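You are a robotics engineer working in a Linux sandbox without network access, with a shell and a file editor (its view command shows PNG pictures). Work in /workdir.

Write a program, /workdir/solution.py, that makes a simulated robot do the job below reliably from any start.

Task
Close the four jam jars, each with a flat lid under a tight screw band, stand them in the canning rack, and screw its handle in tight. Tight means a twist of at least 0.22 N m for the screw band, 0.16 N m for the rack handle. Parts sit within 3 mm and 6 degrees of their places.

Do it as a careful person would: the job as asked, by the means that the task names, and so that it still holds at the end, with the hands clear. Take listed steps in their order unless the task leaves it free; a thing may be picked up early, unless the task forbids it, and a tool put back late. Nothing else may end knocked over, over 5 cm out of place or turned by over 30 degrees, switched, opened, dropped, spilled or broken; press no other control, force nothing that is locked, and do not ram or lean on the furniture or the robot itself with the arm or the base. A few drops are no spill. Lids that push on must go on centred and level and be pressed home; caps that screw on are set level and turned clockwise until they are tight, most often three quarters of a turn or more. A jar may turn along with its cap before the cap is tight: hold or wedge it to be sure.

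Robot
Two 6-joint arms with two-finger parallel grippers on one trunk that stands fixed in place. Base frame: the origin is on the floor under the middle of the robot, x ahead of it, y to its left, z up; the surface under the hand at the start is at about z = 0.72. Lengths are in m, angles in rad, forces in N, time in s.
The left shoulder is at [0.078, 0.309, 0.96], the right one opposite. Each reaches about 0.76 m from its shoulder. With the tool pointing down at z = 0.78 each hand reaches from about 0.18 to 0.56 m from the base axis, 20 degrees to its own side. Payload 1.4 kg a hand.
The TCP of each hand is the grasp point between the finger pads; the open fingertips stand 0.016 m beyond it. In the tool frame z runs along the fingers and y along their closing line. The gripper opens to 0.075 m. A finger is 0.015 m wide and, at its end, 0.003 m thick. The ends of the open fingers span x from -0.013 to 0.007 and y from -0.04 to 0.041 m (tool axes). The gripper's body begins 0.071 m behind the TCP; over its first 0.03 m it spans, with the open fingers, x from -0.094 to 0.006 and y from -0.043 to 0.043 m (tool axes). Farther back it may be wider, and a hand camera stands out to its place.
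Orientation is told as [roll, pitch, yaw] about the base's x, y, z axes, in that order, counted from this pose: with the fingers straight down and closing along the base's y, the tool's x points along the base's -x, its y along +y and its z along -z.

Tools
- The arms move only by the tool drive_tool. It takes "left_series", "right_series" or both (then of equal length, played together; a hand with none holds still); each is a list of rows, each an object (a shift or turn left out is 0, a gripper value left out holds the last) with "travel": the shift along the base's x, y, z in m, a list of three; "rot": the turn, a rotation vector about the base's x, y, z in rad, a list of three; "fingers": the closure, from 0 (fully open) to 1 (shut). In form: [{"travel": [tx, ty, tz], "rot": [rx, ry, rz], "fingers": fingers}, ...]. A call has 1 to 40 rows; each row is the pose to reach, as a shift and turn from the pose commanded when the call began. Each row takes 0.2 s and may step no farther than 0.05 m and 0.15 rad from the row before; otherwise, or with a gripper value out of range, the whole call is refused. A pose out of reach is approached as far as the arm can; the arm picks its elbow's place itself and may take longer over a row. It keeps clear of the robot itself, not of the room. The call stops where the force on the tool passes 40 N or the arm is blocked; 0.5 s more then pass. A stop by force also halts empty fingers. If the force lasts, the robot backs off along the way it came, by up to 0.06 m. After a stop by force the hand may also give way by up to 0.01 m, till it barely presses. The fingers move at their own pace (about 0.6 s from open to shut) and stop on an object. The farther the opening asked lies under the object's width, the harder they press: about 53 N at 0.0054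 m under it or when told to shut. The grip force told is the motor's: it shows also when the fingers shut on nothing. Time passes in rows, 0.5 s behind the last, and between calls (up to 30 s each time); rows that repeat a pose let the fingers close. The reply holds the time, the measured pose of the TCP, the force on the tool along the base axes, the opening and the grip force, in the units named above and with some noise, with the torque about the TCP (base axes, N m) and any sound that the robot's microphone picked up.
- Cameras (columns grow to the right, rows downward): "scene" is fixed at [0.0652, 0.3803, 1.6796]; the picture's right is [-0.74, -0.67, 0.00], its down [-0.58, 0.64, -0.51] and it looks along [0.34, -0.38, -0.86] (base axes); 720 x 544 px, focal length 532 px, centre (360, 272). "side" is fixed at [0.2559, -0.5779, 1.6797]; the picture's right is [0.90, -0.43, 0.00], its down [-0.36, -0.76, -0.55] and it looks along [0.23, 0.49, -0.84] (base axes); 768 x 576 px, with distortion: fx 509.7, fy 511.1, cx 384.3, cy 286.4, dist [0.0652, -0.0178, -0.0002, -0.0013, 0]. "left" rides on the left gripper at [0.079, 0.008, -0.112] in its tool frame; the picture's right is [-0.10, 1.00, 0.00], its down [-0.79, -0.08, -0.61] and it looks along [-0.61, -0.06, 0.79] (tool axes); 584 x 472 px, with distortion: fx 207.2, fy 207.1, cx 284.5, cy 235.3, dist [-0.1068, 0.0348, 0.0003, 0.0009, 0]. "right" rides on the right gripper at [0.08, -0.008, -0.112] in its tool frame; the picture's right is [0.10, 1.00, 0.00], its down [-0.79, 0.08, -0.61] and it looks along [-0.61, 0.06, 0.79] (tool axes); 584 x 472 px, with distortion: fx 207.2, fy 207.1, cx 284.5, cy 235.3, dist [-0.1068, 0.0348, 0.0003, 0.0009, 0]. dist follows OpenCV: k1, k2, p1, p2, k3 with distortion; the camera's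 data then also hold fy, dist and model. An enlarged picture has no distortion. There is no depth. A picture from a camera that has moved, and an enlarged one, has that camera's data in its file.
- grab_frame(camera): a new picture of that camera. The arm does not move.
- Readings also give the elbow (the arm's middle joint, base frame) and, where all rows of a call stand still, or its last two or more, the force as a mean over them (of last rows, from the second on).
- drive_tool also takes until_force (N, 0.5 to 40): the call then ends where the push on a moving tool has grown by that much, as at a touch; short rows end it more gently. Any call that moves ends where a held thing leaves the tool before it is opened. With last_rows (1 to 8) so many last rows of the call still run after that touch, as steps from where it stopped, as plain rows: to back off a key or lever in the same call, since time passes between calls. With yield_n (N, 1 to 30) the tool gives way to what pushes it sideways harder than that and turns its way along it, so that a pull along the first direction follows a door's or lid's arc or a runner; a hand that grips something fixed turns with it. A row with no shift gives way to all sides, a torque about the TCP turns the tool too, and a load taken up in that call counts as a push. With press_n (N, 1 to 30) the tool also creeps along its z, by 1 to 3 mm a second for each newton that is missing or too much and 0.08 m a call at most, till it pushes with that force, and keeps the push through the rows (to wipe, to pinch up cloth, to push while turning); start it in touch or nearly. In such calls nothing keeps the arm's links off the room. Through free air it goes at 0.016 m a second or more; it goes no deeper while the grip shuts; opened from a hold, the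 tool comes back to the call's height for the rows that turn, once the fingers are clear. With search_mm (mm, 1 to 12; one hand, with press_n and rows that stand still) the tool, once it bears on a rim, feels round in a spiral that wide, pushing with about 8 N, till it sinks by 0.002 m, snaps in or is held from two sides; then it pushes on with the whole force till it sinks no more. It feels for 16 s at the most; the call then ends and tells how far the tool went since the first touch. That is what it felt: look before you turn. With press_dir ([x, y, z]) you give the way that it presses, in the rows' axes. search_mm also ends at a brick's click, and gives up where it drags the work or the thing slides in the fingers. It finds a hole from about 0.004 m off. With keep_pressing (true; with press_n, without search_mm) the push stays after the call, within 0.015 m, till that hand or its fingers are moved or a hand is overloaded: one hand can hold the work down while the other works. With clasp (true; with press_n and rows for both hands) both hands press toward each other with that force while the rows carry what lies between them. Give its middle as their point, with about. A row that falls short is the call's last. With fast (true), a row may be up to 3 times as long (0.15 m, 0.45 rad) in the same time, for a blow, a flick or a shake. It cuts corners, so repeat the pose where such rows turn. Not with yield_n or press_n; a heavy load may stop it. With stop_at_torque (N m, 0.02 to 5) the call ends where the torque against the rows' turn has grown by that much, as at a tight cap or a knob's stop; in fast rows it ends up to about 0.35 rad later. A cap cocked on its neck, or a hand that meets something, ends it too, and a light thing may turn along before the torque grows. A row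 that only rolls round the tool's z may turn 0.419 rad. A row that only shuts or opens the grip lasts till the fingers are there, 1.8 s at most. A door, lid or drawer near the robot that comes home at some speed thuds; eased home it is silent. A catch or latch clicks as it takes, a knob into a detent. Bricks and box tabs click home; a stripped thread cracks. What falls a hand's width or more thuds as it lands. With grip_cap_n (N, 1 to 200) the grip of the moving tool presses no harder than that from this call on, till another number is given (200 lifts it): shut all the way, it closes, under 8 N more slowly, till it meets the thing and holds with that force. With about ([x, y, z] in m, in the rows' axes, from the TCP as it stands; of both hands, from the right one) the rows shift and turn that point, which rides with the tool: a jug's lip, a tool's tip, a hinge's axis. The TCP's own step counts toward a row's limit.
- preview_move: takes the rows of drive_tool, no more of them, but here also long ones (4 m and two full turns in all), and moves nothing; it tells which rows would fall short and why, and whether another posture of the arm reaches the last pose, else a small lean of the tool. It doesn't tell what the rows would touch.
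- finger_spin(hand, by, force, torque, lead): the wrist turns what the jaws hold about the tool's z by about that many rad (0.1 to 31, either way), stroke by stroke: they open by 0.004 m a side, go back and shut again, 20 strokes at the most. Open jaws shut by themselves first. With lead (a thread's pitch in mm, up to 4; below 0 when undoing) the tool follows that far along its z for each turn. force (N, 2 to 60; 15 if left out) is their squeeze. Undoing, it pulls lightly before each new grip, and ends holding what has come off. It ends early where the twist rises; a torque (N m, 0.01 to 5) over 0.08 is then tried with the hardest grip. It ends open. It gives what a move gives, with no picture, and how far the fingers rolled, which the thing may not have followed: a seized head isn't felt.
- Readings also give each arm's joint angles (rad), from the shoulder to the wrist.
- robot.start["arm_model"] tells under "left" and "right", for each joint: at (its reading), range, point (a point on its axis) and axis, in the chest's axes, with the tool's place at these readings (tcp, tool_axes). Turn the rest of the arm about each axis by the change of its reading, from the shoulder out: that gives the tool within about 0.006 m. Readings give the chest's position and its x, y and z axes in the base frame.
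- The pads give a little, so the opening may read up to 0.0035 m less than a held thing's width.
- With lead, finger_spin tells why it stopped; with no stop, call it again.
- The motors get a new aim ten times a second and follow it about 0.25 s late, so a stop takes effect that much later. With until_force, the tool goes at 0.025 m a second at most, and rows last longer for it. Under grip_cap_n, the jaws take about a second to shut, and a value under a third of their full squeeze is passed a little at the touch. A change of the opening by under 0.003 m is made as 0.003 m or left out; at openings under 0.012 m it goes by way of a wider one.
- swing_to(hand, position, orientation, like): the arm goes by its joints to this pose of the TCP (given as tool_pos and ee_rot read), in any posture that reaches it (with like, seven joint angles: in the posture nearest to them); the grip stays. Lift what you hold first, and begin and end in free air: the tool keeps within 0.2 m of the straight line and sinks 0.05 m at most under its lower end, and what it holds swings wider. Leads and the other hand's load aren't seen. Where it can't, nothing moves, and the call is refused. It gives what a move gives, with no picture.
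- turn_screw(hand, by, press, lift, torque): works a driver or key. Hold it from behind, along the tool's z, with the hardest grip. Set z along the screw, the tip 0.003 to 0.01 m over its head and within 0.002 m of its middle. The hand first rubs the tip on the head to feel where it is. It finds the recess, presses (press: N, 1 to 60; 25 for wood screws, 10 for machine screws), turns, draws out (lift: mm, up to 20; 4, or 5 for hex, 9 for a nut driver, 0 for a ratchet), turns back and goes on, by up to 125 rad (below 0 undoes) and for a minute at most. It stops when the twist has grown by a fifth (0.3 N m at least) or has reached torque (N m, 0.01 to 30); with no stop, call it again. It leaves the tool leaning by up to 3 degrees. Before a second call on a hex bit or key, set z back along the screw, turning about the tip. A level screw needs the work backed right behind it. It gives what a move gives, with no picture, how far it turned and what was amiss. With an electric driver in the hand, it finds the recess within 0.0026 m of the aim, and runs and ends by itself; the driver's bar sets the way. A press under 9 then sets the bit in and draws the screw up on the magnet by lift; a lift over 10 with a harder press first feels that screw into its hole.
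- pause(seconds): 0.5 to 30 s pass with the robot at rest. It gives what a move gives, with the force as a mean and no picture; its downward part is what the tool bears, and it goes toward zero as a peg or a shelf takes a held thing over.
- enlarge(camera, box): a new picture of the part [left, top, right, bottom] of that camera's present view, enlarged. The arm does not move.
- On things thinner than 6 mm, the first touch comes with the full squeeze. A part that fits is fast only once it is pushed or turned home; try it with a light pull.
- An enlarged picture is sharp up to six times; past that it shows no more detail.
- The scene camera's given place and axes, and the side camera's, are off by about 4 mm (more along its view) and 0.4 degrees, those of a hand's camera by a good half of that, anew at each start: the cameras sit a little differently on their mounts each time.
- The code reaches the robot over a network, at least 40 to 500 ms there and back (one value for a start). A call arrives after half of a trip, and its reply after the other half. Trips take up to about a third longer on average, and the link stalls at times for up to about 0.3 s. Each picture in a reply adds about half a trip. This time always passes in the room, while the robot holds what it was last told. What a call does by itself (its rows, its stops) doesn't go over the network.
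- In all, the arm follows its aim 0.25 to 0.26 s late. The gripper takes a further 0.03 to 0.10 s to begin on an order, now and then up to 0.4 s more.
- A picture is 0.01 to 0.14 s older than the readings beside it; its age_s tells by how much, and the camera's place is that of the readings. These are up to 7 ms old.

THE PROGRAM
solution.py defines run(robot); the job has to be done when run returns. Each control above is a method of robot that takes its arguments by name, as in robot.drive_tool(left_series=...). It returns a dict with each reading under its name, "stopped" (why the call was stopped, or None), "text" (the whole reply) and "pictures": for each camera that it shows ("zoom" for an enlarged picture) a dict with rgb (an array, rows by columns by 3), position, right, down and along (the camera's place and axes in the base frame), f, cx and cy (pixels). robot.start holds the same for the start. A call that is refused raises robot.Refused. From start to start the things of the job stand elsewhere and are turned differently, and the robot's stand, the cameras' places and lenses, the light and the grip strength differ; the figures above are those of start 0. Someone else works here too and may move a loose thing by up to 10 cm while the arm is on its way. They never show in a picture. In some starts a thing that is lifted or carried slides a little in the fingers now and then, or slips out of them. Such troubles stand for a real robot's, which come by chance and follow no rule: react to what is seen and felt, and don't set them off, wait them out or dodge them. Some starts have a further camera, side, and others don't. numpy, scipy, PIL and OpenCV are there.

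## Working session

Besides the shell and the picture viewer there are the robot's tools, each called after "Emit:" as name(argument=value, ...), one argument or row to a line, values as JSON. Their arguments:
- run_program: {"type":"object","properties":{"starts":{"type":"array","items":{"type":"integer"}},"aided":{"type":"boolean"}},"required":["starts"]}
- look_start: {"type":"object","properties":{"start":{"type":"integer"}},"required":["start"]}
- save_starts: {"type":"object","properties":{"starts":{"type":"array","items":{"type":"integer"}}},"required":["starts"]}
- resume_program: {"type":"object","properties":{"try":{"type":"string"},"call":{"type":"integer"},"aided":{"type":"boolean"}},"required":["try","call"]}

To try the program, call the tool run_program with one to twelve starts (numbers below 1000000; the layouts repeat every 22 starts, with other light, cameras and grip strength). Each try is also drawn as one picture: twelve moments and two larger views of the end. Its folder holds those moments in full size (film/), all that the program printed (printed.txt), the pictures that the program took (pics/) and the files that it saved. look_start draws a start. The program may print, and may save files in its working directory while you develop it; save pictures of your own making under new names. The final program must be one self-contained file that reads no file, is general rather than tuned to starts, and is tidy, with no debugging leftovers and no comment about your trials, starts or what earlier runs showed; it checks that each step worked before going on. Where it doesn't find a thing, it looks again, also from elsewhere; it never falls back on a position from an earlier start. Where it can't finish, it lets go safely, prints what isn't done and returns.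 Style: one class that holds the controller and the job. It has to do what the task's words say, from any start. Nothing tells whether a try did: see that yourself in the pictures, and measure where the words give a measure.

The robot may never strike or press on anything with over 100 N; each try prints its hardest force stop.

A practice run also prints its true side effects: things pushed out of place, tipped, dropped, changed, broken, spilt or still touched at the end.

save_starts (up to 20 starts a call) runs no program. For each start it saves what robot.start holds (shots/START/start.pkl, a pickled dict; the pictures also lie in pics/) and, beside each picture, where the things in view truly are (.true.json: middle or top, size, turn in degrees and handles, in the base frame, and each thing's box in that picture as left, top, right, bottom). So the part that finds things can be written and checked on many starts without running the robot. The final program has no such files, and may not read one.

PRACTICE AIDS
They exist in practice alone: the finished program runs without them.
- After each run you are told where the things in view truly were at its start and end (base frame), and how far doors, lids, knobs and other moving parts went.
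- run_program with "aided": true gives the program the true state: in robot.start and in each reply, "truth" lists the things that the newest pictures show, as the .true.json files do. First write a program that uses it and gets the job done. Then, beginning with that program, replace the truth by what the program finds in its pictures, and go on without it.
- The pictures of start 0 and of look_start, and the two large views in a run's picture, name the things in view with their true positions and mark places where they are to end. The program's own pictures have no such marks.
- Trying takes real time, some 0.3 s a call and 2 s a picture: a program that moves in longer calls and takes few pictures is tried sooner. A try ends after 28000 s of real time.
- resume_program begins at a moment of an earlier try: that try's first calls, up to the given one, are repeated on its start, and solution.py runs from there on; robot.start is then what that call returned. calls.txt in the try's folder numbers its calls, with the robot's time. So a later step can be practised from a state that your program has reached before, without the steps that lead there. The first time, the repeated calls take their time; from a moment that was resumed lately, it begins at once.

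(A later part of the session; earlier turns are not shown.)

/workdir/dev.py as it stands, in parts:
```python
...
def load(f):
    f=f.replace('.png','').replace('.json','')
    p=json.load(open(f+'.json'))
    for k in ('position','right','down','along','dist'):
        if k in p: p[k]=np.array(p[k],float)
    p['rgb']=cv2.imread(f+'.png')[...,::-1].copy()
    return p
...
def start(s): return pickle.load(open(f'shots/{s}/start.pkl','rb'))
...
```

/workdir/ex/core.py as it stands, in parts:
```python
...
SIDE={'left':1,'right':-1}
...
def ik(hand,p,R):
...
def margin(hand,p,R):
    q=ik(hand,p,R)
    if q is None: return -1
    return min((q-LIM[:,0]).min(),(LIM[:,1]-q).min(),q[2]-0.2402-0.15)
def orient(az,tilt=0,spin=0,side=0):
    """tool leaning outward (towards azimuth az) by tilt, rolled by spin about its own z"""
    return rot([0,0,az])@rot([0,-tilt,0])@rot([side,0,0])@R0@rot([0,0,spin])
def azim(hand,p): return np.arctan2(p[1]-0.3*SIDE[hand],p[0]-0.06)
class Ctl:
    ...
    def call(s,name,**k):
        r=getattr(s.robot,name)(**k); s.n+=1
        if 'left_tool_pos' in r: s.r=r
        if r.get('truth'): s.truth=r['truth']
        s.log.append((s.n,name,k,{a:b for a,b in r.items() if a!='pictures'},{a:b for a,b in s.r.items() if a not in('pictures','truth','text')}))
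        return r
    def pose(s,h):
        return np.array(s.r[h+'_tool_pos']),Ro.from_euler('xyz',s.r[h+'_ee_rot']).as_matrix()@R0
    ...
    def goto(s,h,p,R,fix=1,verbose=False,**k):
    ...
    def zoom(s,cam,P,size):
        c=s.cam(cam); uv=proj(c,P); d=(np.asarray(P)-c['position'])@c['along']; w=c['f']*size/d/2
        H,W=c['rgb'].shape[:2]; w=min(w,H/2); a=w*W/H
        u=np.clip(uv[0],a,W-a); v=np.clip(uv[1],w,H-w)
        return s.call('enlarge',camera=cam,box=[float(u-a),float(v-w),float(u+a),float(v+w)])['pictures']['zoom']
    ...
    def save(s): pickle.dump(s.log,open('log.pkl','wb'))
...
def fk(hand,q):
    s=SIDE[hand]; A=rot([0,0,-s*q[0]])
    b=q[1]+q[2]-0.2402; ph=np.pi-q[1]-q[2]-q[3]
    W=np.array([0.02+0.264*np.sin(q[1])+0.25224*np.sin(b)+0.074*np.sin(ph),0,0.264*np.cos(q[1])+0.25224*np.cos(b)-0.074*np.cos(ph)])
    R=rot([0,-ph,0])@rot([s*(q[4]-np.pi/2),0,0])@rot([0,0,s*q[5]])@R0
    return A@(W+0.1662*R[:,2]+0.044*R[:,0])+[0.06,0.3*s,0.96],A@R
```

```bash
cd /workdir; cat > /tmp/k.py <<'E'
import sys; sys.path[:0]=['/workdir','/workdir/ex']
from dev import *
from core import *
from scipy.optimize import least_squares
np.set_printoptions(precision=2)
sets=[]
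for s,h in ((11,'left'),(11,'right'),(15,'right'),(19,'right')):
    D=pickle.load(open(f'runs/006_start{s}/out.pkl','rb'))
    O=[d for d in D if d[0]==h]; Q=np.array([ik(h,*d[1]) for d in O]); dQ=np.diff(Q,axis=0,prepend=Q[:1])
    k=[i for i,d in enumerate(O) if d[3]['centre'][2]>0.8 and i>0]
    def res(x):
        r=[]
        for i in k:
            p,R=fk(h,Q[i]+x[3:]); r.append((p+R@x[:3]-O[i][3]['centre'])*1e3)
        return np.r_[np.ravel(r),x[3:]/0.05]
    x=least_squares(res,np.zeros(9)).x; y=-res(x)[:3*len(k)]
    F={}
    def add(n,v): F.setdefault(n,[]).append(v)
    for i in k:
        q=Q[i]; p,R=fk(h,q+x[3:]); P=p+R@x[:3]
        J=[]; 
        for j in range(6):
            a,b=fk(h,q+x[3:]+1e-5*np.eye(6)[j]); J.append((a+b@x[:3]-P)*1e5*1e3*np.pi/180)
        def pe(q):
            p,R=fk(h,q); ph=np.pi-q[1]-q[2]-q[3]; ze=0.264*np.cos(q[1]); zw=ze+0.25224*np.cos(q[1]+q[2]-.24)
            return 9.8*(1.5*ze/2+1.0*(ze+zw)/2+0.45*(zw-.06*np.cos(ph))+0.9*(p+R@[-.04,0,-.11])[2])
        tau=[-(pe(q+1e-5*np.eye(6)[j])-pe(q))*1e5 for j in range(6)]
        for j in range(6):
            add(f'off{j}',J[j]); add(f'gain{j}',J[j]*q[j]); add(f'dir{j}',J[j]*np.sign(dQ[i][j]))
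            if j: add(f'tau{j}',J[j]*tau[j]); add(f'sg{j}',J[j]*np.tanh(tau[j]/.1))
            for m in (1,2,3): add(f'sin{m}_{j}',J[j]*np.sin(m*q[j])); add(f'cos{m}_{j}',J[j]*np.cos(m*q[j]))
            for l in range(6):
                if l!=j: add(f'x{j}<-{l}',J[j]*q[l])
        for a in range(3):
            add(f'tool{a}',R[:,a]); add(f'base{a}',np.eye(3)[a]); add(f'brot{a}',np.cross(np.eye(3)[a],P-[.06,.3*SIDE[h],.96])*17.45)
        az=-SIDE[h]*q[0]; er=np.array([np.cos(az),np.sin(az),0]); ph=np.pi-q[1]-q[2]-q[3]; n=np.cross(UP,er)
        for nm,an in (('L1',q[1]),('L2',q[1]+q[2]-.24),('L3',np.pi-ph),('L0',np.pi/2)): add(nm,er*np.sin(an)+UP*np.cos(an))
        add('lat',n)
    sets.append(({n:np.ravel(v) for n,v in F.items()},y))
sel=[f'off{j}' for j in range(5)]+['tool0','tool1','tool2']
def fit(sel):
    out=[]
    for F,y in sets:
        A=np.array([F[n] for n in sel]).T; c=np.linalg.solve(A.T@A+np.eye(len(sel))*1e-2,A.T@y); out.append((np.mean((y-A@c)**2),c))
    return np.sqrt(np.mean([o[0] for o in out])),out
for it in range(9):
    sc=sorted((fit(sel+[n])[0],n) for n in sets[0][0] if n not in sel); sel.append(sc[0][1]); print([(round(float(a),2),b) for a,b in sc[:5]])
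print(sel[8:])
for m,c in fit(sel)[1]: print(round(m**.5,2),c[8:])
E
python3 /tmp/k.py
```

```text
[(2.87, 'base0'), (3.26, 'sin1_0'), (3.27, 'gain0'), (3.28, 'sin2_0'), (3.3, 'x4<-0')]
[(2.55, 'cos1_1'), (2.57, 'sin3_1'), (2.65, 'cos2_1'), (2.69, 'x1<-2'), (2.7, 'sin1_2')]
[(2.18, 'cos2_1'), (2.21, 'cos3_1'), (2.4, 'base2'), (2.4, 'sin2_1'), (2.4, 'tau1')]
[(2.05, 'L0'), (2.06, 'sin1_0'), (2.06, 'gain0'), (2.07, 'x3<-2'), (2.07, 'sin2_0')]
[(1.96, 'gain1'), (1.96, 'sin1_1'), (1.97, 'base1'), (1.98, 'sin2_1'), (1.99, 'base2')]
[(1.88, 'base1'), (1.89, 'x1<-4'), (1.9, 'cos3_2'), (1.9, 'sin3_1'), (1.91, 'dir0')]
[(1.81, 'cos3_2'), (1.82, 'x1<-4'), (1.82, 'sin3_1'), (1.83, 'dir0'), (1.83, 'cos3_1')]
[(1.74, 'cos3_1'), (1.75, 'brot0'), (1.76, 'sin3_1'), (1.76, 'x1<-0'), (1.76, 'dir0')]
[(1.68, 'brot0'), (1.69, 'dir0'), (1.69, 'x1<-0'), (1.7, 'x1<-4'), (1.7, 'x2<-0')]
['base0', 'cos1_1', 'cos2_1', 'L0', 'gain1', 'base1', 'cos3_2', 'cos3_1', 'brot0']
1.74 [ 17.23 -55.41  22.98 -18.69  -4.07  -1.71   0.39  -5.1    0.34]
1.44 [ 20.78 -37.59  12.48 -19.19  -3.23   3.09   0.39  -1.66   0.2 ]
1.67 [ 13.63 -27.09   9.77 -13.82  -2.24  -3.46   0.38  -1.69   0.36]
1.86 [ 16.19 -27.93   9.51 -17.45  -3.12  -2.49   0.46  -1.63   0.29]
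```

```bash
cd /workdir
cat > ex/e4.py <<'E'
DQ=np.radians([0,2,-3,4.3,0,0]); DB=np.array([0.010,0,0])
def run(robot):
    c=Ctl(robot); tags=[]
    def to(h,p,R):
        q=ik(h,np.array(p)-DB,R)
        if q is None: return False
        p,R=fk(h,q-DQ)
        if margin(h,p,R)<0.03: return False
        c.goto(h,p,R,fix=0,step=0.048,turn=0.145); return True
    def look(h,P,size,tag):
        p,R=c.pose(h); pt,Rt=fk(h,ik(h,p,R)+DQ); c.zoom(h,p+R@Rt.T@(np.array(P)-pt-DB),size); tags.append(tag)
    def at(h,az,r,z): return np.array([0.06+r*np.cos(az),0.3*SIDE[h]+r*np.sin(az),z])
    try:
        for h in SIDE: to(h,at(h,1.2*SIDE[h],0.27,0.95),orient(1.2*SIDE[h]))
        c.call('grab_frame',camera='scene')
        if 'side' in robot.start['pictures']: c.call('grab_frame',camera='side')
        T=[t for t in c.truth if 'size' in t]
        for t in robot.start['truth']:
            if 'size' in t and not any(np.allclose(t['centre'],u['centre'],atol=.01) for u in T): T.append(t)
        for x in (0.40,0.66):
            for y in (-0.45,-0.08,0.27): c.zoom('scene',[x,y,0.74],0.36); tags.append(('scene',))
        rack=np.array([t for t in T if 'canning' in t['name']][0]['centre'])
        for h in SIDE:
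            s=SIDE[h]
            for az in (0.25*s,-0.3*s,-0.75*s):
                if to(h,at(h,az,0.50,0.95),orient(az,0.40)):
                    look(h,at(h,az,0.40,0.73),0.30,('survey',)); look(h,at(h,az,0.62,0.73),0.36,('survey',))
            a0=azim(h,rack); r0=np.hypot(rack[0]-.06,rack[1]-.3*s)
            for da,dr,z,tilt,spin,side in ((0,0,.89,.5,0,0),(0,-.17,.88,0,0,0),(0,-.12,.88,.15,1.2,0),(0,-.12,.88,.15,-1.2,0),(0.4,-.08,.89,.3,0,-0.4),(0,.04,.88,.8,0,0)):
                if to(h,at(h,a0+da*s,r0+dr,z),orient(a0+da*s,tilt,spin,side*s)): look(h,rack,0.22,('rack',))
            for t in sorted(T,key=lambda t:-t['centre'][1]*s,reverse=True):
                P=np.array(t['centre'])
                if 'board' in t['name'] or 'canning' in t['name'] or (P[1]>rack[1]+0.0)!=(s>0): continue
                az=azim(h,P)
                for tilt in np.arange(0,0.95,0.1):
                    R=orient(az,tilt); z=R[:,2]; p=P-0.07*z; p[2]=max(p[2],0.84)
                    if margin(h,p,R)>0.2 and to(h,p,R):
                        look(h,P,0.13,('close',t['name'],P)); break
            to(h,at(h,0.5*s,0.35,0.92),orient(0.5*s))
    finally: c.save(); pickle.dump((tags,T),open('tags.pkl','wb'))
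E
cat ex/core.py ex/e4.py > solution.py
```

```text
(no output)
```

Emit:
run_program(
  starts=[0,46,48,52,12,13,58,60,17,21],
  aided=true,
)

```text
start 0: the program ran to its end; ended at 68 s after 80 calls; force stops 0; side effects: none; picture: runs/007_start0/film.png
truly, at the start (base frame, m): canning rack middle [0.492, -0.06, 0.737], turned -177.0 degrees; strawberry jam jar middle [0.679, 0.146, 0.769], turned -15.0 degrees; flat lid middle [0.555, 0.155, 0.747], turned -89.0 degrees; strawberry jam jar middle [0.576, 0.321, 0.769], turned -4.0 degrees; flat lid middle [0.554, 0.235, 0.747], turned -89.0 degrees; strawberry jam jar middle [0.634, -0.426, 0.769], turned -111.0 degrees; flat lid middle [0.577, -0.314, 0.747], turned -106.0 degrees; strawberry jam jar middle [0.475, -0.223, 0.769], turned -42.0 degrees; flat lid middle [0.554, -0.391, 0.747], turned -106.0 degrees; screw band middle [0.459, 0.136, 0.743], turned -18.0 degrees; screw band middle [0.432, 0.314, 0.743], turned 22.0 degrees; screw band middle [0.442, -0.467, 0.743], turned -46.0 degrees; screw band middle [0.432, -0.308, 0.741], turned -45.0 degrees; rack handle middle [0.602, -0.472, 0.749], turned 75.0 degrees; jam jar board middle [0.56, -0.388, 0.733], turned -106.0 degrees; jam jar board middle [0.559, 0.23, 0.732], turned -89.0 degrees
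truly, at the end (base frame, m): canning rack middle [0.492, -0.06, 0.737], turned -177.0 degrees; strawberry jam jar middle [0.679, 0.146, 0.769], turned -15.0 degrees; flat lid middle [0.555, 0.155, 0.747], turned -89.0 degrees; strawberry jam jar middle [0.576, 0.321, 0.769], turned -4.0 degrees; flat lid middle [0.554, 0.235, 0.747], turned -89.0 degrees; strawberry jam jar middle [0.634, -0.426, 0.769], turned -111.0 degrees; flat lid middle [0.577, -0.314, 0.747], turned -106.0 degrees; strawberry jam jar middle [0.475, -0.223, 0.769], turned -42.0 degrees; flat lid middle [0.554, -0.391, 0.747], turned -106.0 degrees; screw band middle [0.459, 0.136, 0.743], turned -18.0 degrees; screw band middle [0.432, 0.314, 0.743], turned 22.0 degrees; screw band middle [0.442, -0.467, 0.743], turned -46.0 degrees; screw band middle [0.432, -0.308, 0.741], turned -45.0 degrees; rack handle middle [0.602, -0.472, 0.749], turned 75.0 degrees; jam jar board middle [0.56, -0.388, 0.733], turned -106.0 degrees; yellow t-shirt middle [0.571, -0.701, 0.752], its own corners (two of the hem, then the upper outer ends) [[0.484, -0.709, 0.722], [0.557, -0.696, 0.721], [0.617, -0.8, 0.721], [0.513, -0.625, 0.721]], the middle of its top edge [0.659, -0.724, 0.722], 21% lying open

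start 46: the program ran to its end; ended at 71 s after 80 calls; force stops 0; side effects: none; picture: runs/007_start46/film.png
truly, at the start (base frame, m): canning rack middle [0.504, -0.082, 0.737], turned 101.0 degrees; strawberry jam jar middle [0.689, 0.013, 0.753], turned -154.0 degrees; flat lid middle [0.551, 0.116, 0.747], turned -92.0 degrees; strawberry jam jar middle [0.627, 0.26, 0.769], turned 10.0 degrees; flat lid middle [0.553, 0.196, 0.747], turned -92.0 degrees; strawberry jam jar middle [0.487, -0.201, 0.748], turned -179.0 degrees; flat lid middle [0.558, -0.325, 0.747], turned -90.0 degrees; strawberry jam jar middle [0.637, -0.348, 0.769], turned 79.0 degrees; flat lid middle [0.558, -0.405, 0.747], turned -90.0 degrees; screw band middle [0.484, 0.105, 0.743], turned 0.0 degrees; screw band middle [0.483, 0.18, 0.743], turned -86.0 degrees; screw band middle [0.459, -0.491, 0.743], turned 141.0 degrees; screw band middle [0.38, -0.304, 0.727], turned -65.0 degrees; rack handle middle [0.708, -0.469, 0.743], turned -2.0 degrees; jam jar board middle [0.563, -0.4, 0.733], turned -90.0 degrees; jam jar board middle [0.558, 0.191, 0.732], turned -92.0 degrees
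truly, at the end (base frame, m): canning rack middle [0.504, -0.082, 0.737], turned 101.0 degrees; strawberry jam jar middle [0.689, 0.013, 0.753], turned -154.0 degrees; flat lid middle [0.551, 0.116, 0.747], turned -92.0 degrees; strawberry jam jar middle [0.627, 0.26, 0.769], turned 10.0 degrees; flat lid middle [0.553, 0.196, 0.747], turned -92.0 degrees; strawberry jam jar middle [0.487, -0.201, 0.748], turned -179.0 degrees; flat lid middle [0.558, -0.325, 0.747], turned -90.0 degrees; strawberry jam jar middle [0.637, -0.348, 0.769], turned 79.0 degrees; flat lid middle [0.558, -0.405, 0.747], turned -90.0 degrees; screw band middle [0.484, 0.105, 0.743], turned 0.0 degrees; screw band middle [0.483, 0.18, 0.743], turned -86.0 degrees; screw band middle [0.459, -0.491, 0.743], turned 141.0 degrees; screw band middle [0.38, -0.304, 0.727], turned -65.0 degrees; rack handle middle [0.708, -0.469, 0.743], turned -2.0 degrees; jam jar board middle [0.563, -0.4, 0.733], turned -90.0 degrees; jam jar board middle [0.558, 0.191, 0.732], turned -92.0 degrees

start 48: the program ran to its end; ended at 77 s after 80 calls; force stops 0; side effects: none; picture: runs/007_start48/film.png
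truly, at the start (base frame, m): canning rack middle [0.421, -0.066, 0.737], turned -45.0 degrees; strawberry jam jar middle [0.625, -0.082, 0.753], turned -82.0 degrees; flat lid middle [0.509, 0.157, 0.747], turned -87.0 degrees; strawberry jam jar middle [0.714, 0.245, 0.747], turned 95.0 degrees; flat lid middle [0.505, 0.237, 0.747], turned -87.0 degrees; strawberry jam jar middle [0.757, -0.403, 0.747], turned -92.0 degrees; flat lid middle [0.561, -0.3, 0.747], turned -92.0 degrees; strawberry jam jar middle [0.476, -0.499, 0.769], turned -68.0 degrees; flat lid middle [0.557, -0.38, 0.747], turned -92.0 degrees; screw band middle [0.408, 0.14, 0.743], turned -3.0 degrees; screw band middle [0.415, 0.309, 0.743], turned -62.0 degrees; screw band middle [0.452, -0.274, 0.743], turned 14.0 degrees; screw band middle [0.392, -0.374, 0.727], turned 128.0 degrees; rack handle middle [0.631, -0.427, 0.749], turned -137.0 degrees; jam jar board middle [0.51, 0.232, 0.732], turned -87.0 degrees
truly, at the end (base frame, m): canning rack middle [0.421, -0.066, 0.737], turned -45.0 degrees; strawberry jam jar middle [0.625, -0.082, 0.753], turned -82.0 degrees; flat lid middle [0.509, 0.157, 0.747], turned -87.0 degrees; strawberry jam jar middle [0.714, 0.245, 0.747], turned 95.0 degrees; flat lid middle [0.505, 0.237, 0.747], turned -87.0 degrees; strawberry jam jar middle [0.757, -0.403, 0.747], turned -92.0 degrees; flat lid middle [0.561, -0.3, 0.747], turned -92.0 degrees; strawberry jam jar middle [0.476, -0.499, 0.769], turned -68.0 degrees; flat lid middle [0.557, -0.38, 0.747], turned -92.0 degrees; screw band middle [0.408, 0.14, 0.743], turned -3.0 degrees; screw band middle [0.415, 0.309, 0.743], turned -62.0 degrees; screw band middle [0.452, -0.274,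 0.743], turned 14.0 degrees; screw band middle [0.392, -0.374, 0.727], turned 128.0 degrees; rack handle middle [0.631, -0.427, 0.749], turned -137.0 degrees; jam jar board middle [0.562, -0.375, 0.733], turned -92.0 degrees; jam jar board middle [0.51, 0.232, 0.732], turned -87.0 degrees

start 52: the program ran to its end; ended at 68 s after 80 calls; force stops 0; side effects: none; picture: runs/007_start52/film.png
truly, at the start (base frame, m): canning rack middle [0.468, -0.02, 0.737], turned -15.0 degrees; strawberry jam jar middle [0.675, 0.115, 0.76], turned 145.0 degrees; flat lid middle [0.558, 0.205, 0.747], turned -90.0 degrees; strawberry jam jar middle [0.702, 0.259, 0.769], turned -14.0 degrees; flat lid middle [0.558, 0.285, 0.747], turned -90.0 degrees; strawberry jam jar middle [0.593, -0.394, 0.769], turned -65.0 degrees; flat lid middle [0.558, -0.225, 0.747], turned -90.0 degrees; strawberry jam jar middle [0.628, -0.288, 0.769], turned -88.0 degrees; flat lid middle [0.558, -0.305, 0.747], turned -90.0 degrees; screw band middle [0.404, 0.206, 0.736], turned -164.0 degrees; screw band middle [0.443, 0.323, 0.743], turned 165.0 degrees; screw band middle [0.475, -0.225, 0.743], turned -90.0 degrees; screw band middle [0.38, -0.244, 0.727], turned -101.0 degrees; rack handle middle [0.507, -0.438, 0.743], turned -54.0 degrees; jam jar board middle [0.563, 0.28, 0.732], turned -90.0 degrees; jam jar board middle [0.563, -0.3, 0.733], turned -90.0 degrees
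truly, at the end (base frame, m): canning rack middle [0.468, -0.02, 0.737], turned -15.0 degrees; strawberry jam jar middle [0.675, 0.115, 0.76], turned 145.0 degrees; flat lid middle [0.558, 0.205, 0.747], turned -90.0 degrees; strawberry jam jar middle [0.702, 0.259, 0.769], turned -14.0 degrees; flat lid middle [0.558, 0.285, 0.747], turned -90.0 degrees; strawberry jam jar middle [0.593, -0.394, 0.769], turned -65.0 degrees; flat lid middle [0.558, -0.225, 0.747], turned -90.0 degrees; strawberry jam jar middle [0.628, -0.288, 0.769], turned -88.0 degrees; flat lid middle [0.558, -0.305, 0.747], turned -90.0 degrees; screw band middle [0.404, 0.206, 0.736], turned -164.0 degrees; screw band middle [0.443, 0.323, 0.743], turned 165.0 degrees; screw band middle [0.475, -0.225, 0.743], turned -90.0 degrees; screw band middle [0.38, -0.244, 0.727], turned -101.0 degrees; rack handle middle [0.507, -0.438, 0.743], turned -54.0 degrees; jam jar board middle [0.563, -0.3, 0.733], turned -90.0 degrees; yellow t-shirt middle [0.571, -0.651, 0.752], its own corners (two of the hem, then the upper outer ends) [[0.484, -0.659, 0.722], [0.557, -0.646, 0.721], [0.617, -0.75, 0.721], [0.513, -0.575, 0.721]], the middle of its top edge [0.659, -0.674, 0.722], 21% lying open

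start 12: the program ran to its end; ended at 78 s after 68 calls; force stops 0; side effects: none; picture: runs/007_start12/film.png
truly, at the start (base frame, m): canning rack middle [0.595, -0.113, 0.737], turned -17.0 degrees; strawberry jam jar middle [0.659, 0.081, 0.769], turned 159.0 degrees; flat lid middle [0.558, 0.105, 0.747], turned -90.0 degrees; strawberry jam jar middle [0.699, 0.197, 0.769], turned 10.0 degrees; flat lid middle [0.558, 0.185, 0.747], turned -90.0 degrees; strawberry jam jar middle [0.72, -0.319, 0.759], turned -19.0 degrees; flat lid middle [0.531, -0.346, 0.747], turned -87.0 degrees; strawberry jam jar middle [0.67, -0.459, 0.769], turned -177.0 degrees; flat lid middle [0.535, -0.426, 0.747], turned -87.0 degrees; screw band middle [0.416, 0.065, 0.738], turned -110.0 degrees; screw band middle [0.58, 0.264, 0.743], turned 6.0 degrees; screw band middle [0.355, -0.367, 0.727], turned -132.0 degrees; screw band middle [0.361, -0.465, 0.727], turned -134.0 degrees; rack handle middle [0.472, -0.529, 0.749], turned 111.0 degrees; jam jar board middle [0.54, -0.42, 0.733], turned -87.0 degrees; yellow t-shirt middle [0.571, -0.751, 0.752], its own corners (two of the hem, then the upper outer ends) [[0.484, -0.759, 0.722], [0.557, -0.746, 0.721], [0.617, -0.85, 0.721], [0.513, -0.675, 0.721]], the middle of its top edge [0.659, -0.774, 0.722], 21% lying open
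truly, at the end (base frame, m): canning rack middle [0.595, -0.113, 0.737], turned -17.0 degrees; strawberry jam jar middle [0.659, 0.081, 0.769], turned 159.0 degrees; flat lid middle [0.558, 0.105, 0.747], turned -90.0 degrees; strawberry jam jar middle [0.699, 0.197, 0.769], turned 10.0 degrees; flat lid middle [0.558, 0.185, 0.747], turned -90.0 degrees; strawberry jam jar middle [0.72, -0.319, 0.759], turned -19.0 degrees; flat lid middle [0.531, -0.346, 0.747], turned -87.0 degrees; strawberry jam jar middle [0.67, -0.459, 0.769], turned -177.0 degrees; flat lid middle [0.535, -0.426, 0.747], turned -87.0 degrees; screw band middle [0.416, 0.065, 0.738], turned -110.0 degrees; screw band middle [0.58, 0.264, 0.743], turned 6.0 degrees; screw band middle [0.355, -0.367, 0.727], turned -132.0 degrees; screw band middle [0.361, -0.465, 0.727], turned -134.0 degrees; rack handle middle [0.472, -0.529, 0.749], turned 111.0 degrees; jam jar board middle [0.54, -0.42, 0.733], turned -87.0 degrees; yellow t-shirt middle [0.571, -0.751, 0.752], its own corners (two of the hem, then the upper outer ends) [[0.484, -0.759, 0.722], [0.557, -0.746, 0.721], [0.617, -0.85, 0.721], [0.513, -0.675, 0.721]], the middle of its top edge [0.659, -0.774, 0.722], 21% lying open

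start 13: the program ran to its end; ended at 81 s after 80 calls; force stops 0; side effects: none; picture: runs/007_start13/film.png
truly, at the start (base frame, m): canning rack middle [0.461, -0.065, 0.737], turned -11.0 degrees; strawberry jam jar middle [0.639, 0.036, 0.747], turned -171.0 degrees; flat lid middle [0.548, 0.147, 0.747], turned -83.0 degrees; strawberry jam jar middle [0.649, 0.281, 0.769], turned -38.0 degrees; flat lid middle [0.538, 0.227, 0.747], turned -83.0 degrees; strawberry jam jar middle [0.683, -0.319, 0.769], turned 9.0 degrees; flat lid middle [0.543, -0.291, 0.747], turned -95.0 degrees; strawberry jam jar middle [0.652, -0.449, 0.769], turned -9.0 degrees; flat lid middle [0.535, -0.371, 0.747], turned -95.0 degrees; screw band middle [0.39, 0.124, 0.735], turned 87.0 degrees; screw band middle [0.441, 0.307, 0.743], turned -137.0 degrees; screw band middle [0.46, -0.284, 0.743], turned -95.0 degrees; screw band middle [0.371, -0.338, 0.727], turned -46.0 degrees; rack handle middle [0.454, -0.49, 0.743], turned -84.0 degrees; yellow t-shirt middle [0.571, -0.701, 0.752], its own corners (two of the hem, then the upper outer ends) [[0.484, -0.709, 0.722], [0.557, -0.696, 0.721], [0.617, -0.8, 0.721], [0.513, -0.625, 0.721]], the middle of its top edge [0.659, -0.724, 0.722], 21% lying open; jam jar board middle [0.541, -0.366, 0.733], turned -95.0 degrees
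truly, at the end (base frame, m): canning rack middle [0.461, -0.065, 0.737], turned -11.0 degrees; strawberry jam jar middle [0.639, 0.036, 0.747], turned -171.0 degrees; flat lid middle [0.548, 0.147, 0.747], turned -83.0 degrees; strawberry jam jar middle [0.649, 0.281, 0.769], turned -38.0 degrees; flat lid middle [0.538, 0.227, 0.747], turned -83.0 degrees; strawberry jam jar middle [0.683, -0.319, 0.769], turned 9.0 degrees; flat lid middle [0.543, -0.291, 0.747], turned -95.0 degrees; strawberry jam jar middle [0.652, -0.449, 0.769], turned -9.0 degrees; flat lid middle [0.535, -0.371, 0.747], turned -95.0 degrees; screw band middle [0.39, 0.124, 0.735], turned 87.0 degrees; screw band middle [0.441, 0.307, 0.743], turned -137.0 degrees; screw band middle [0.46, -0.284, 0.743], turned -95.0 degrees; screw band middle [0.371, -0.338, 0.727], turned -46.0 degrees; rack handle middle [0.454, -0.49, 0.743], turned -84.0 degrees; jam jar board middle [0.541, -0.366, 0.733], turned -95.0 degrees; yellow t-shirt middle [0.571, -0.701, 0.752], its own corners (two of the hem, then the upper outer ends) [[0.484, -0.709, 0.722], [0.557, -0.696, 0.721], [0.617, -0.8, 0.721], [0.513, -0.625, 0.721]], the middle of its top edge [0.659, -0.724, 0.722], 21% lying open

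start 58: the program ran to its end; ended at 90 s after 80 calls; force stops 0; side effects: none; picture: runs/007_start58/film.png
truly, at the start (base frame, m): canning rack middle [0.44, -0.139, 0.737], turned -93.0 degrees; strawberry jam jar middle [0.669, 0.062, 0.769], turned -37.0 degrees; flat lid middle [0.551, 0.083, 0.747], turned -81.0 degrees; strawberry jam jar middle [0.575, 0.253, 0.769], turned -150.0 degrees; flat lid middle [0.537, 0.162, 0.747], turned -81.0 degrees; strawberry jam jar middle [0.757, -0.405, 0.747], turned 89.0 degrees; flat lid middle [0.558, -0.325, 0.747], turned -90.0 degrees; strawberry jam jar middle [0.648, -0.494, 0.769], turned -108.0 degrees; flat lid middle [0.558, -0.405, 0.747], turned -90.0 degrees; screw band middle [0.43, 0.067, 0.743], turned 9.0 degrees; screw band middle [0.425, 0.149, 0.743], turned -139.0 degrees; screw band middle [0.403, -0.322, 0.736], turned -66.0 degrees; screw band middle [0.418, -0.493, 0.741], turned -138.0 degrees; rack handle middle [0.543, -0.515, 0.744], turned -92.0 degrees; jam jar board middle [0.543, 0.158, 0.732], turned -81.0 degrees; yellow t-shirt middle [0.571, -0.751, 0.752], its own corners (two of the hem, then the upper outer ends) [[0.484, -0.759, 0.722], [0.557, -0.746, 0.721], [0.617, -0.85, 0.721], [0.513, -0.675, 0.721]], the middle of its top edge [0.659, -0.774, 0.722], 21% lying open
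truly, at the end (base frame, m): canning rack middle [0.44, -0.139, 0.737], turned -93.0 degrees; strawberry jam jar middle [0.669, 0.062, 0.769], turned -37.0 degrees; flat lid middle [0.551, 0.083, 0.747], turned -81.0 degrees; strawberry jam jar middle [0.575, 0.253, 0.769], turned -150.0 degrees; flat lid middle [0.537, 0.162, 0.747], turned -81.0 degrees; strawberry jam jar middle [0.757, -0.405, 0.747], turned 89.0 degrees; flat lid middle [0.558, -0.325, 0.747], turned -90.0 degrees; strawberry jam jar middle [0.624, -0.438, 0.769], turned -110.0 degrees; flat lid middle [0.558, -0.405, 0.747], turned -90.0 degrees; screw band middle [0.43, 0.067, 0.743], turned 9.0 degrees; screw band middle [0.425, 0.149, 0.743], turned -139.0 degrees; screw band middle [0.403, -0.322, 0.736], turned -66.0 degrees; screw band middle [0.418, -0.493, 0.741], turned -138.0 degrees; rack handle middle [0.543, -0.515, 0.744], turned -92.0 degrees; jam jar board middle [0.563, -0.4, 0.733], turned -90.0 degrees; yellow t-shirt middle [0.571, -0.751, 0.752], its own corners (two of the hem, then the upper outer ends) [[0.484, -0.759, 0.722], [0.557, -0.746, 0.721], [0.617, -0.85, 0.721], [0.513, -0.675, 0.721]], the middle of its top edge [0.659, -0.774, 0.722], 21% lying open

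start 60: the program ran to its end; ended at 90 s after 80 calls; force stops 0; side effects: none; picture: runs/007_start60/film.png
truly, at the start (base frame, m): canning rack middle [0.499, -0.012, 0.737], turned -89.0 degrees; strawberry jam jar middle [0.691, 0.02, 0.753], turned -111.0 degrees; flat lid middle [0.538, 0.197, 0.747], turned -93.0 degrees; strawberry jam jar middle [0.664, 0.25, 0.769], turned -46.0 degrees; flat lid middle [0.543, 0.277, 0.747], turned -93.0 degrees; strawberry jam jar middle [0.617, -0.318, 0.769], turned -8.0 degrees; flat lid middle [0.553, -0.247, 0.747], turned -108.0 degrees; strawberry jam jar middle [0.706, -0.419, 0.748], turned 75.0 degrees; flat lid middle [0.529, -0.323, 0.747], turned -108.0 degrees; screw band middle [0.382, 0.154, 0.736], turned -26.0 degrees; screw band middle [0.419, 0.32, 0.743], turned -113.0 degrees; screw band middle [0.45, -0.213, 0.743], turned 127.0 degrees; screw band middle [0.445, -0.325, 0.743], turned 175.0 degrees; rack handle middle [0.375, -0.462, 0.733], turned -97.0 degrees; yellow t-shirt middle [0.571, -0.651, 0.752], its own corners (two of the hem, then the upper outer ends) [[0.484, -0.659, 0.722], [0.557, -0.646, 0.721], [0.617, -0.75, 0.721], [0.513, -0.575, 0.721]], the middle of its top edge [0.659, -0.674, 0.722], 21% lying open; jam jar board middle [0.535, -0.32, 0.733], turned -108.0 degrees
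truly, at the end (base frame, m): canning rack middle [0.499, -0.012, 0.737], turned -89.0 degrees; strawberry jam jar middle [0.691, 0.02, 0.753], turned -111.0 degrees; flat lid middle [0.538, 0.197, 0.747], turned -93.0 degrees; strawberry jam jar middle [0.664, 0.25, 0.769], turned -46.0 degrees; flat lid middle [0.543, 0.277, 0.747], turned -93.0 degrees; strawberry jam jar middle [0.617, -0.318, 0.769], turned -8.0 degrees; flat lid middle [0.553, -0.247, 0.747], turned -108.0 degrees; strawberry jam jar middle [0.706, -0.419, 0.748], turned 75.0 degrees; flat lid middle [0.529, -0.323, 0.747], turned -108.0 degrees; screw band middle [0.382, 0.154, 0.736], turned -26.0 degrees; screw band middle [0.419, 0.32, 0.743], turned -113.0 degrees; screw band middle [0.45, -0.213, 0.743], turned 127.0 degrees; screw band middle [0.445, -0.325, 0.743], turned 175.0 degrees; rack handle middle [0.375, -0.462, 0.733], turned -97.0 degrees; jam jar board middle [0.535, -0.32, 0.733], turned -108.0 degrees; yellow t-shirt middle [0.571, -0.651, 0.752], its own corners (two of the hem, then the upper outer ends) [[0.484, -0.659, 0.722], [0.557, -0.646, 0.721], [0.617, -0.75, 0.721], [0.513, -0.575, 0.721]], the middle of its top edge [0.659, -0.674, 0.722], 21% lying open

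start 17: the program ran to its end; ended at 94 s after 76 calls; force stops 0; side effects: none; picture: runs/007_start17/film.png
truly, at the start (base frame, m): canning rack middle [0.573, -0.058, 0.737], turned -65.0 degrees; strawberry jam jar middle [0.732, 0.141, 0.747], turned 87.0 degrees; flat lid middle [0.54, 0.163, 0.747], turned -91.0 degrees; strawberry jam jar middle [0.443, 0.329, 0.769], turned 39.0 degrees; flat lid middle [0.541, 0.243, 0.747], turned -91.0 degrees; strawberry jam jar middle [0.657, -0.257, 0.769], turned -25.0 degrees; flat lid middle [0.55, -0.268, 0.747], turned -90.0 degrees; strawberry jam jar middle [0.613, -0.533, 0.747], turned 177.0 degrees; flat lid middle [0.55, -0.348, 0.747], turned -90.0 degrees; screw band middle [0.37, 0.086, 0.727], turned -172.0 degrees; screw band middle [0.458, 0.244, 0.743], turned -91.0 degrees; screw band middle [0.393, -0.293, 0.736], turned 172.0 degrees; screw band middle [0.431, -0.375, 0.743], turned 164.0 degrees; rack handle middle [0.536, -0.419, 0.749], turned 101.0 degrees; jam jar board middle [0.546, 0.238, 0.732], turned -91.0 degrees; jam jar board middle [0.555, -0.343, 0.733], turned -90.0 degrees
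truly, at the end (base frame, m): canning rack middle [0.573, -0.058, 0.737], turned -65.0 degrees; strawberry jam jar middle [0.732, 0.141, 0.747], turned 87.0 degrees; flat lid middle [0.54, 0.163, 0.747], turned -91.0 degrees; strawberry jam jar middle [0.443, 0.329, 0.769], turned 39.0 degrees; flat lid middle [0.541, 0.243, 0.747], turned -91.0 degrees; strawberry jam jar middle [0.657, -0.257, 0.769], turned -25.0 degrees; flat lid middle [0.55, -0.268, 0.747], turned -90.0 degrees; strawberry jam jar middle [0.613, -0.533, 0.747], turned 177.0 degrees; flat lid middle [0.55, -0.348, 0.747], turned -90.0 degrees; screw band middle [0.37, 0.086, 0.727], turned -172.0 degrees; screw band middle [0.458, 0.244, 0.743], turned -91.0 degrees; screw band middle [0.393, -0.293, 0.736], turned 172.0 degrees; screw band middle [0.431, -0.375, 0.743], turned 164.0 degrees; rack handle middle [0.536, -0.419, 0.749], turned 101.0 degrees; jam jar board middle [0.555, -0.343, 0.733], turned -90.0 degrees; jam jar board middle [0.546, 0.238, 0.732], turned -91.0 degrees

start 21: the program ran to its end; ended at 78 s after 80 calls; force stops 0; side effects: none; picture: runs/007_start21/film.png
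truly, at the start (base frame, m): canning rack middle [0.455, -0.117, 0.737], turned 93.0 degrees; strawberry jam jar middle [0.682, -0.006, 0.753], turned -154.0 degrees; flat lid middle [0.558, 0.105, 0.747], turned -90.0 degrees; strawberry jam jar middle [0.575, 0.283, 0.769], turned 10.0 degrees; flat lid middle [0.558, 0.185, 0.747], turned -90.0 degrees; strawberry jam jar middle [0.538, -0.6, 0.747], turned -1.0 degrees; flat lid middle [0.549, -0.334, 0.747], turned -89.0 degrees; strawberry jam jar middle [0.685, -0.405, 0.769], turned 7.0 degrees; flat lid middle [0.551, -0.413, 0.747], turned -89.0 degrees; screw band middle [0.421, 0.061, 0.738], turned -36.0 degrees; screw band middle [0.443, 0.238, 0.743], turned -5.0 degrees; screw band middle [0.466, -0.371, 0.743], turned -128.0 degrees; screw band middle [0.444, -0.465, 0.743], turned -163.0 degrees; rack handle middle [0.57, -0.478, 0.749], turned -80.0 degrees; jam jar board middle [0.563, 0.18, 0.732], turned -90.0 degrees; jam jar board middle [0.556, -0.408, 0.733], turned -89.0 degrees
truly, at the end (base frame, m): canning rack middle [0.455, -0.117, 0.737], turned 93.0 degrees; strawberry jam jar middle [0.682, -0.006, 0.753], turned -154.0 degrees; flat lid middle [0.558, 0.105, 0.747], turned -90.0 degrees; strawberry jam jar middle [0.575, 0.283, 0.769], turned 10.0 degrees; flat lid middle [0.558, 0.185, 0.747], turned -90.0 degrees; strawberry jam jar middle [0.538, -0.6, 0.747], turned -1.0 degrees; flat lid middle [0.549, -0.334, 0.747], turned -89.0 degrees; strawberry jam jar middle [0.685, -0.405, 0.769], turned 7.0 degrees; flat lid middle [0.551, -0.413, 0.747], turned -89.0 degrees; screw band middle [0.421, 0.061, 0.738], turned -36.0 degrees; screw band middle [0.443, 0.238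, 0.743], turned -5.0 degrees; screw band middle [0.466, -0.371, 0.743], turned -128.0 degrees; screw band middle [0.444, -0.465, 0.743], turned -163.0 degrees; rack handle middle [0.57, -0.478, 0.749], turned -80.0 degrees; jam jar board middle [0.556, -0.408, 0.733], turned -89.0 degrees; yellow t-shirt middle [0.571, -0.751, 0.752], its own corners (two of the hem, then the upper outer ends) [[0.484, -0.759, 0.722], [0.557, -0.746, 0.721], [0.617, -0.85, 0.721], [0.513, -0.675, 0.721]], the middle of its top edge [0.659, -0.774, 0.722], 21% lying open
```

```bash
cd /workdir; ls -l --time-style=full-iso runs/007*/{solution.py,printed.txt} | awk '{print $7,$9}' | cut -c1-8,19- | paste - -; du -sh runs; df -h . | tail -1
```

```text
21:43:39 runs/007_start0/printed.txt	21:43:38 runs/007_start0/solution.py
21:43:12 runs/007_start12/printed.txt	21:43:12 runs/007_start12/solution.py
21:43:12 runs/007_start13/printed.txt	21:43:12 runs/007_start13/solution.py
21:43:12 runs/007_start17/printed.txt	21:43:12 runs/007_start17/solution.py
21:44:01 runs/007_start21/printed.txt	21:44:00 runs/007_start21/solution.py
21:43:39 runs/007_start46/printed.txt	21:43:39 runs/007_start46/solution.py
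21:43:39 runs/007_start48/printed.txt	21:43:38 runs/007_start48/solution.py
21:43:09 runs/007_start52/printed.txt	21:43:09 runs/007_start52/solution.py
21:43:34 runs/007_start58/printed.txt	21:43:34 runs/007_start58/solution.py
21:44:05 runs/007_start60/printed.txt	21:44:04 runs/007_start60/solution.py
360M	runs
/dev/vda        252G  2.0G   80G   3% /
```

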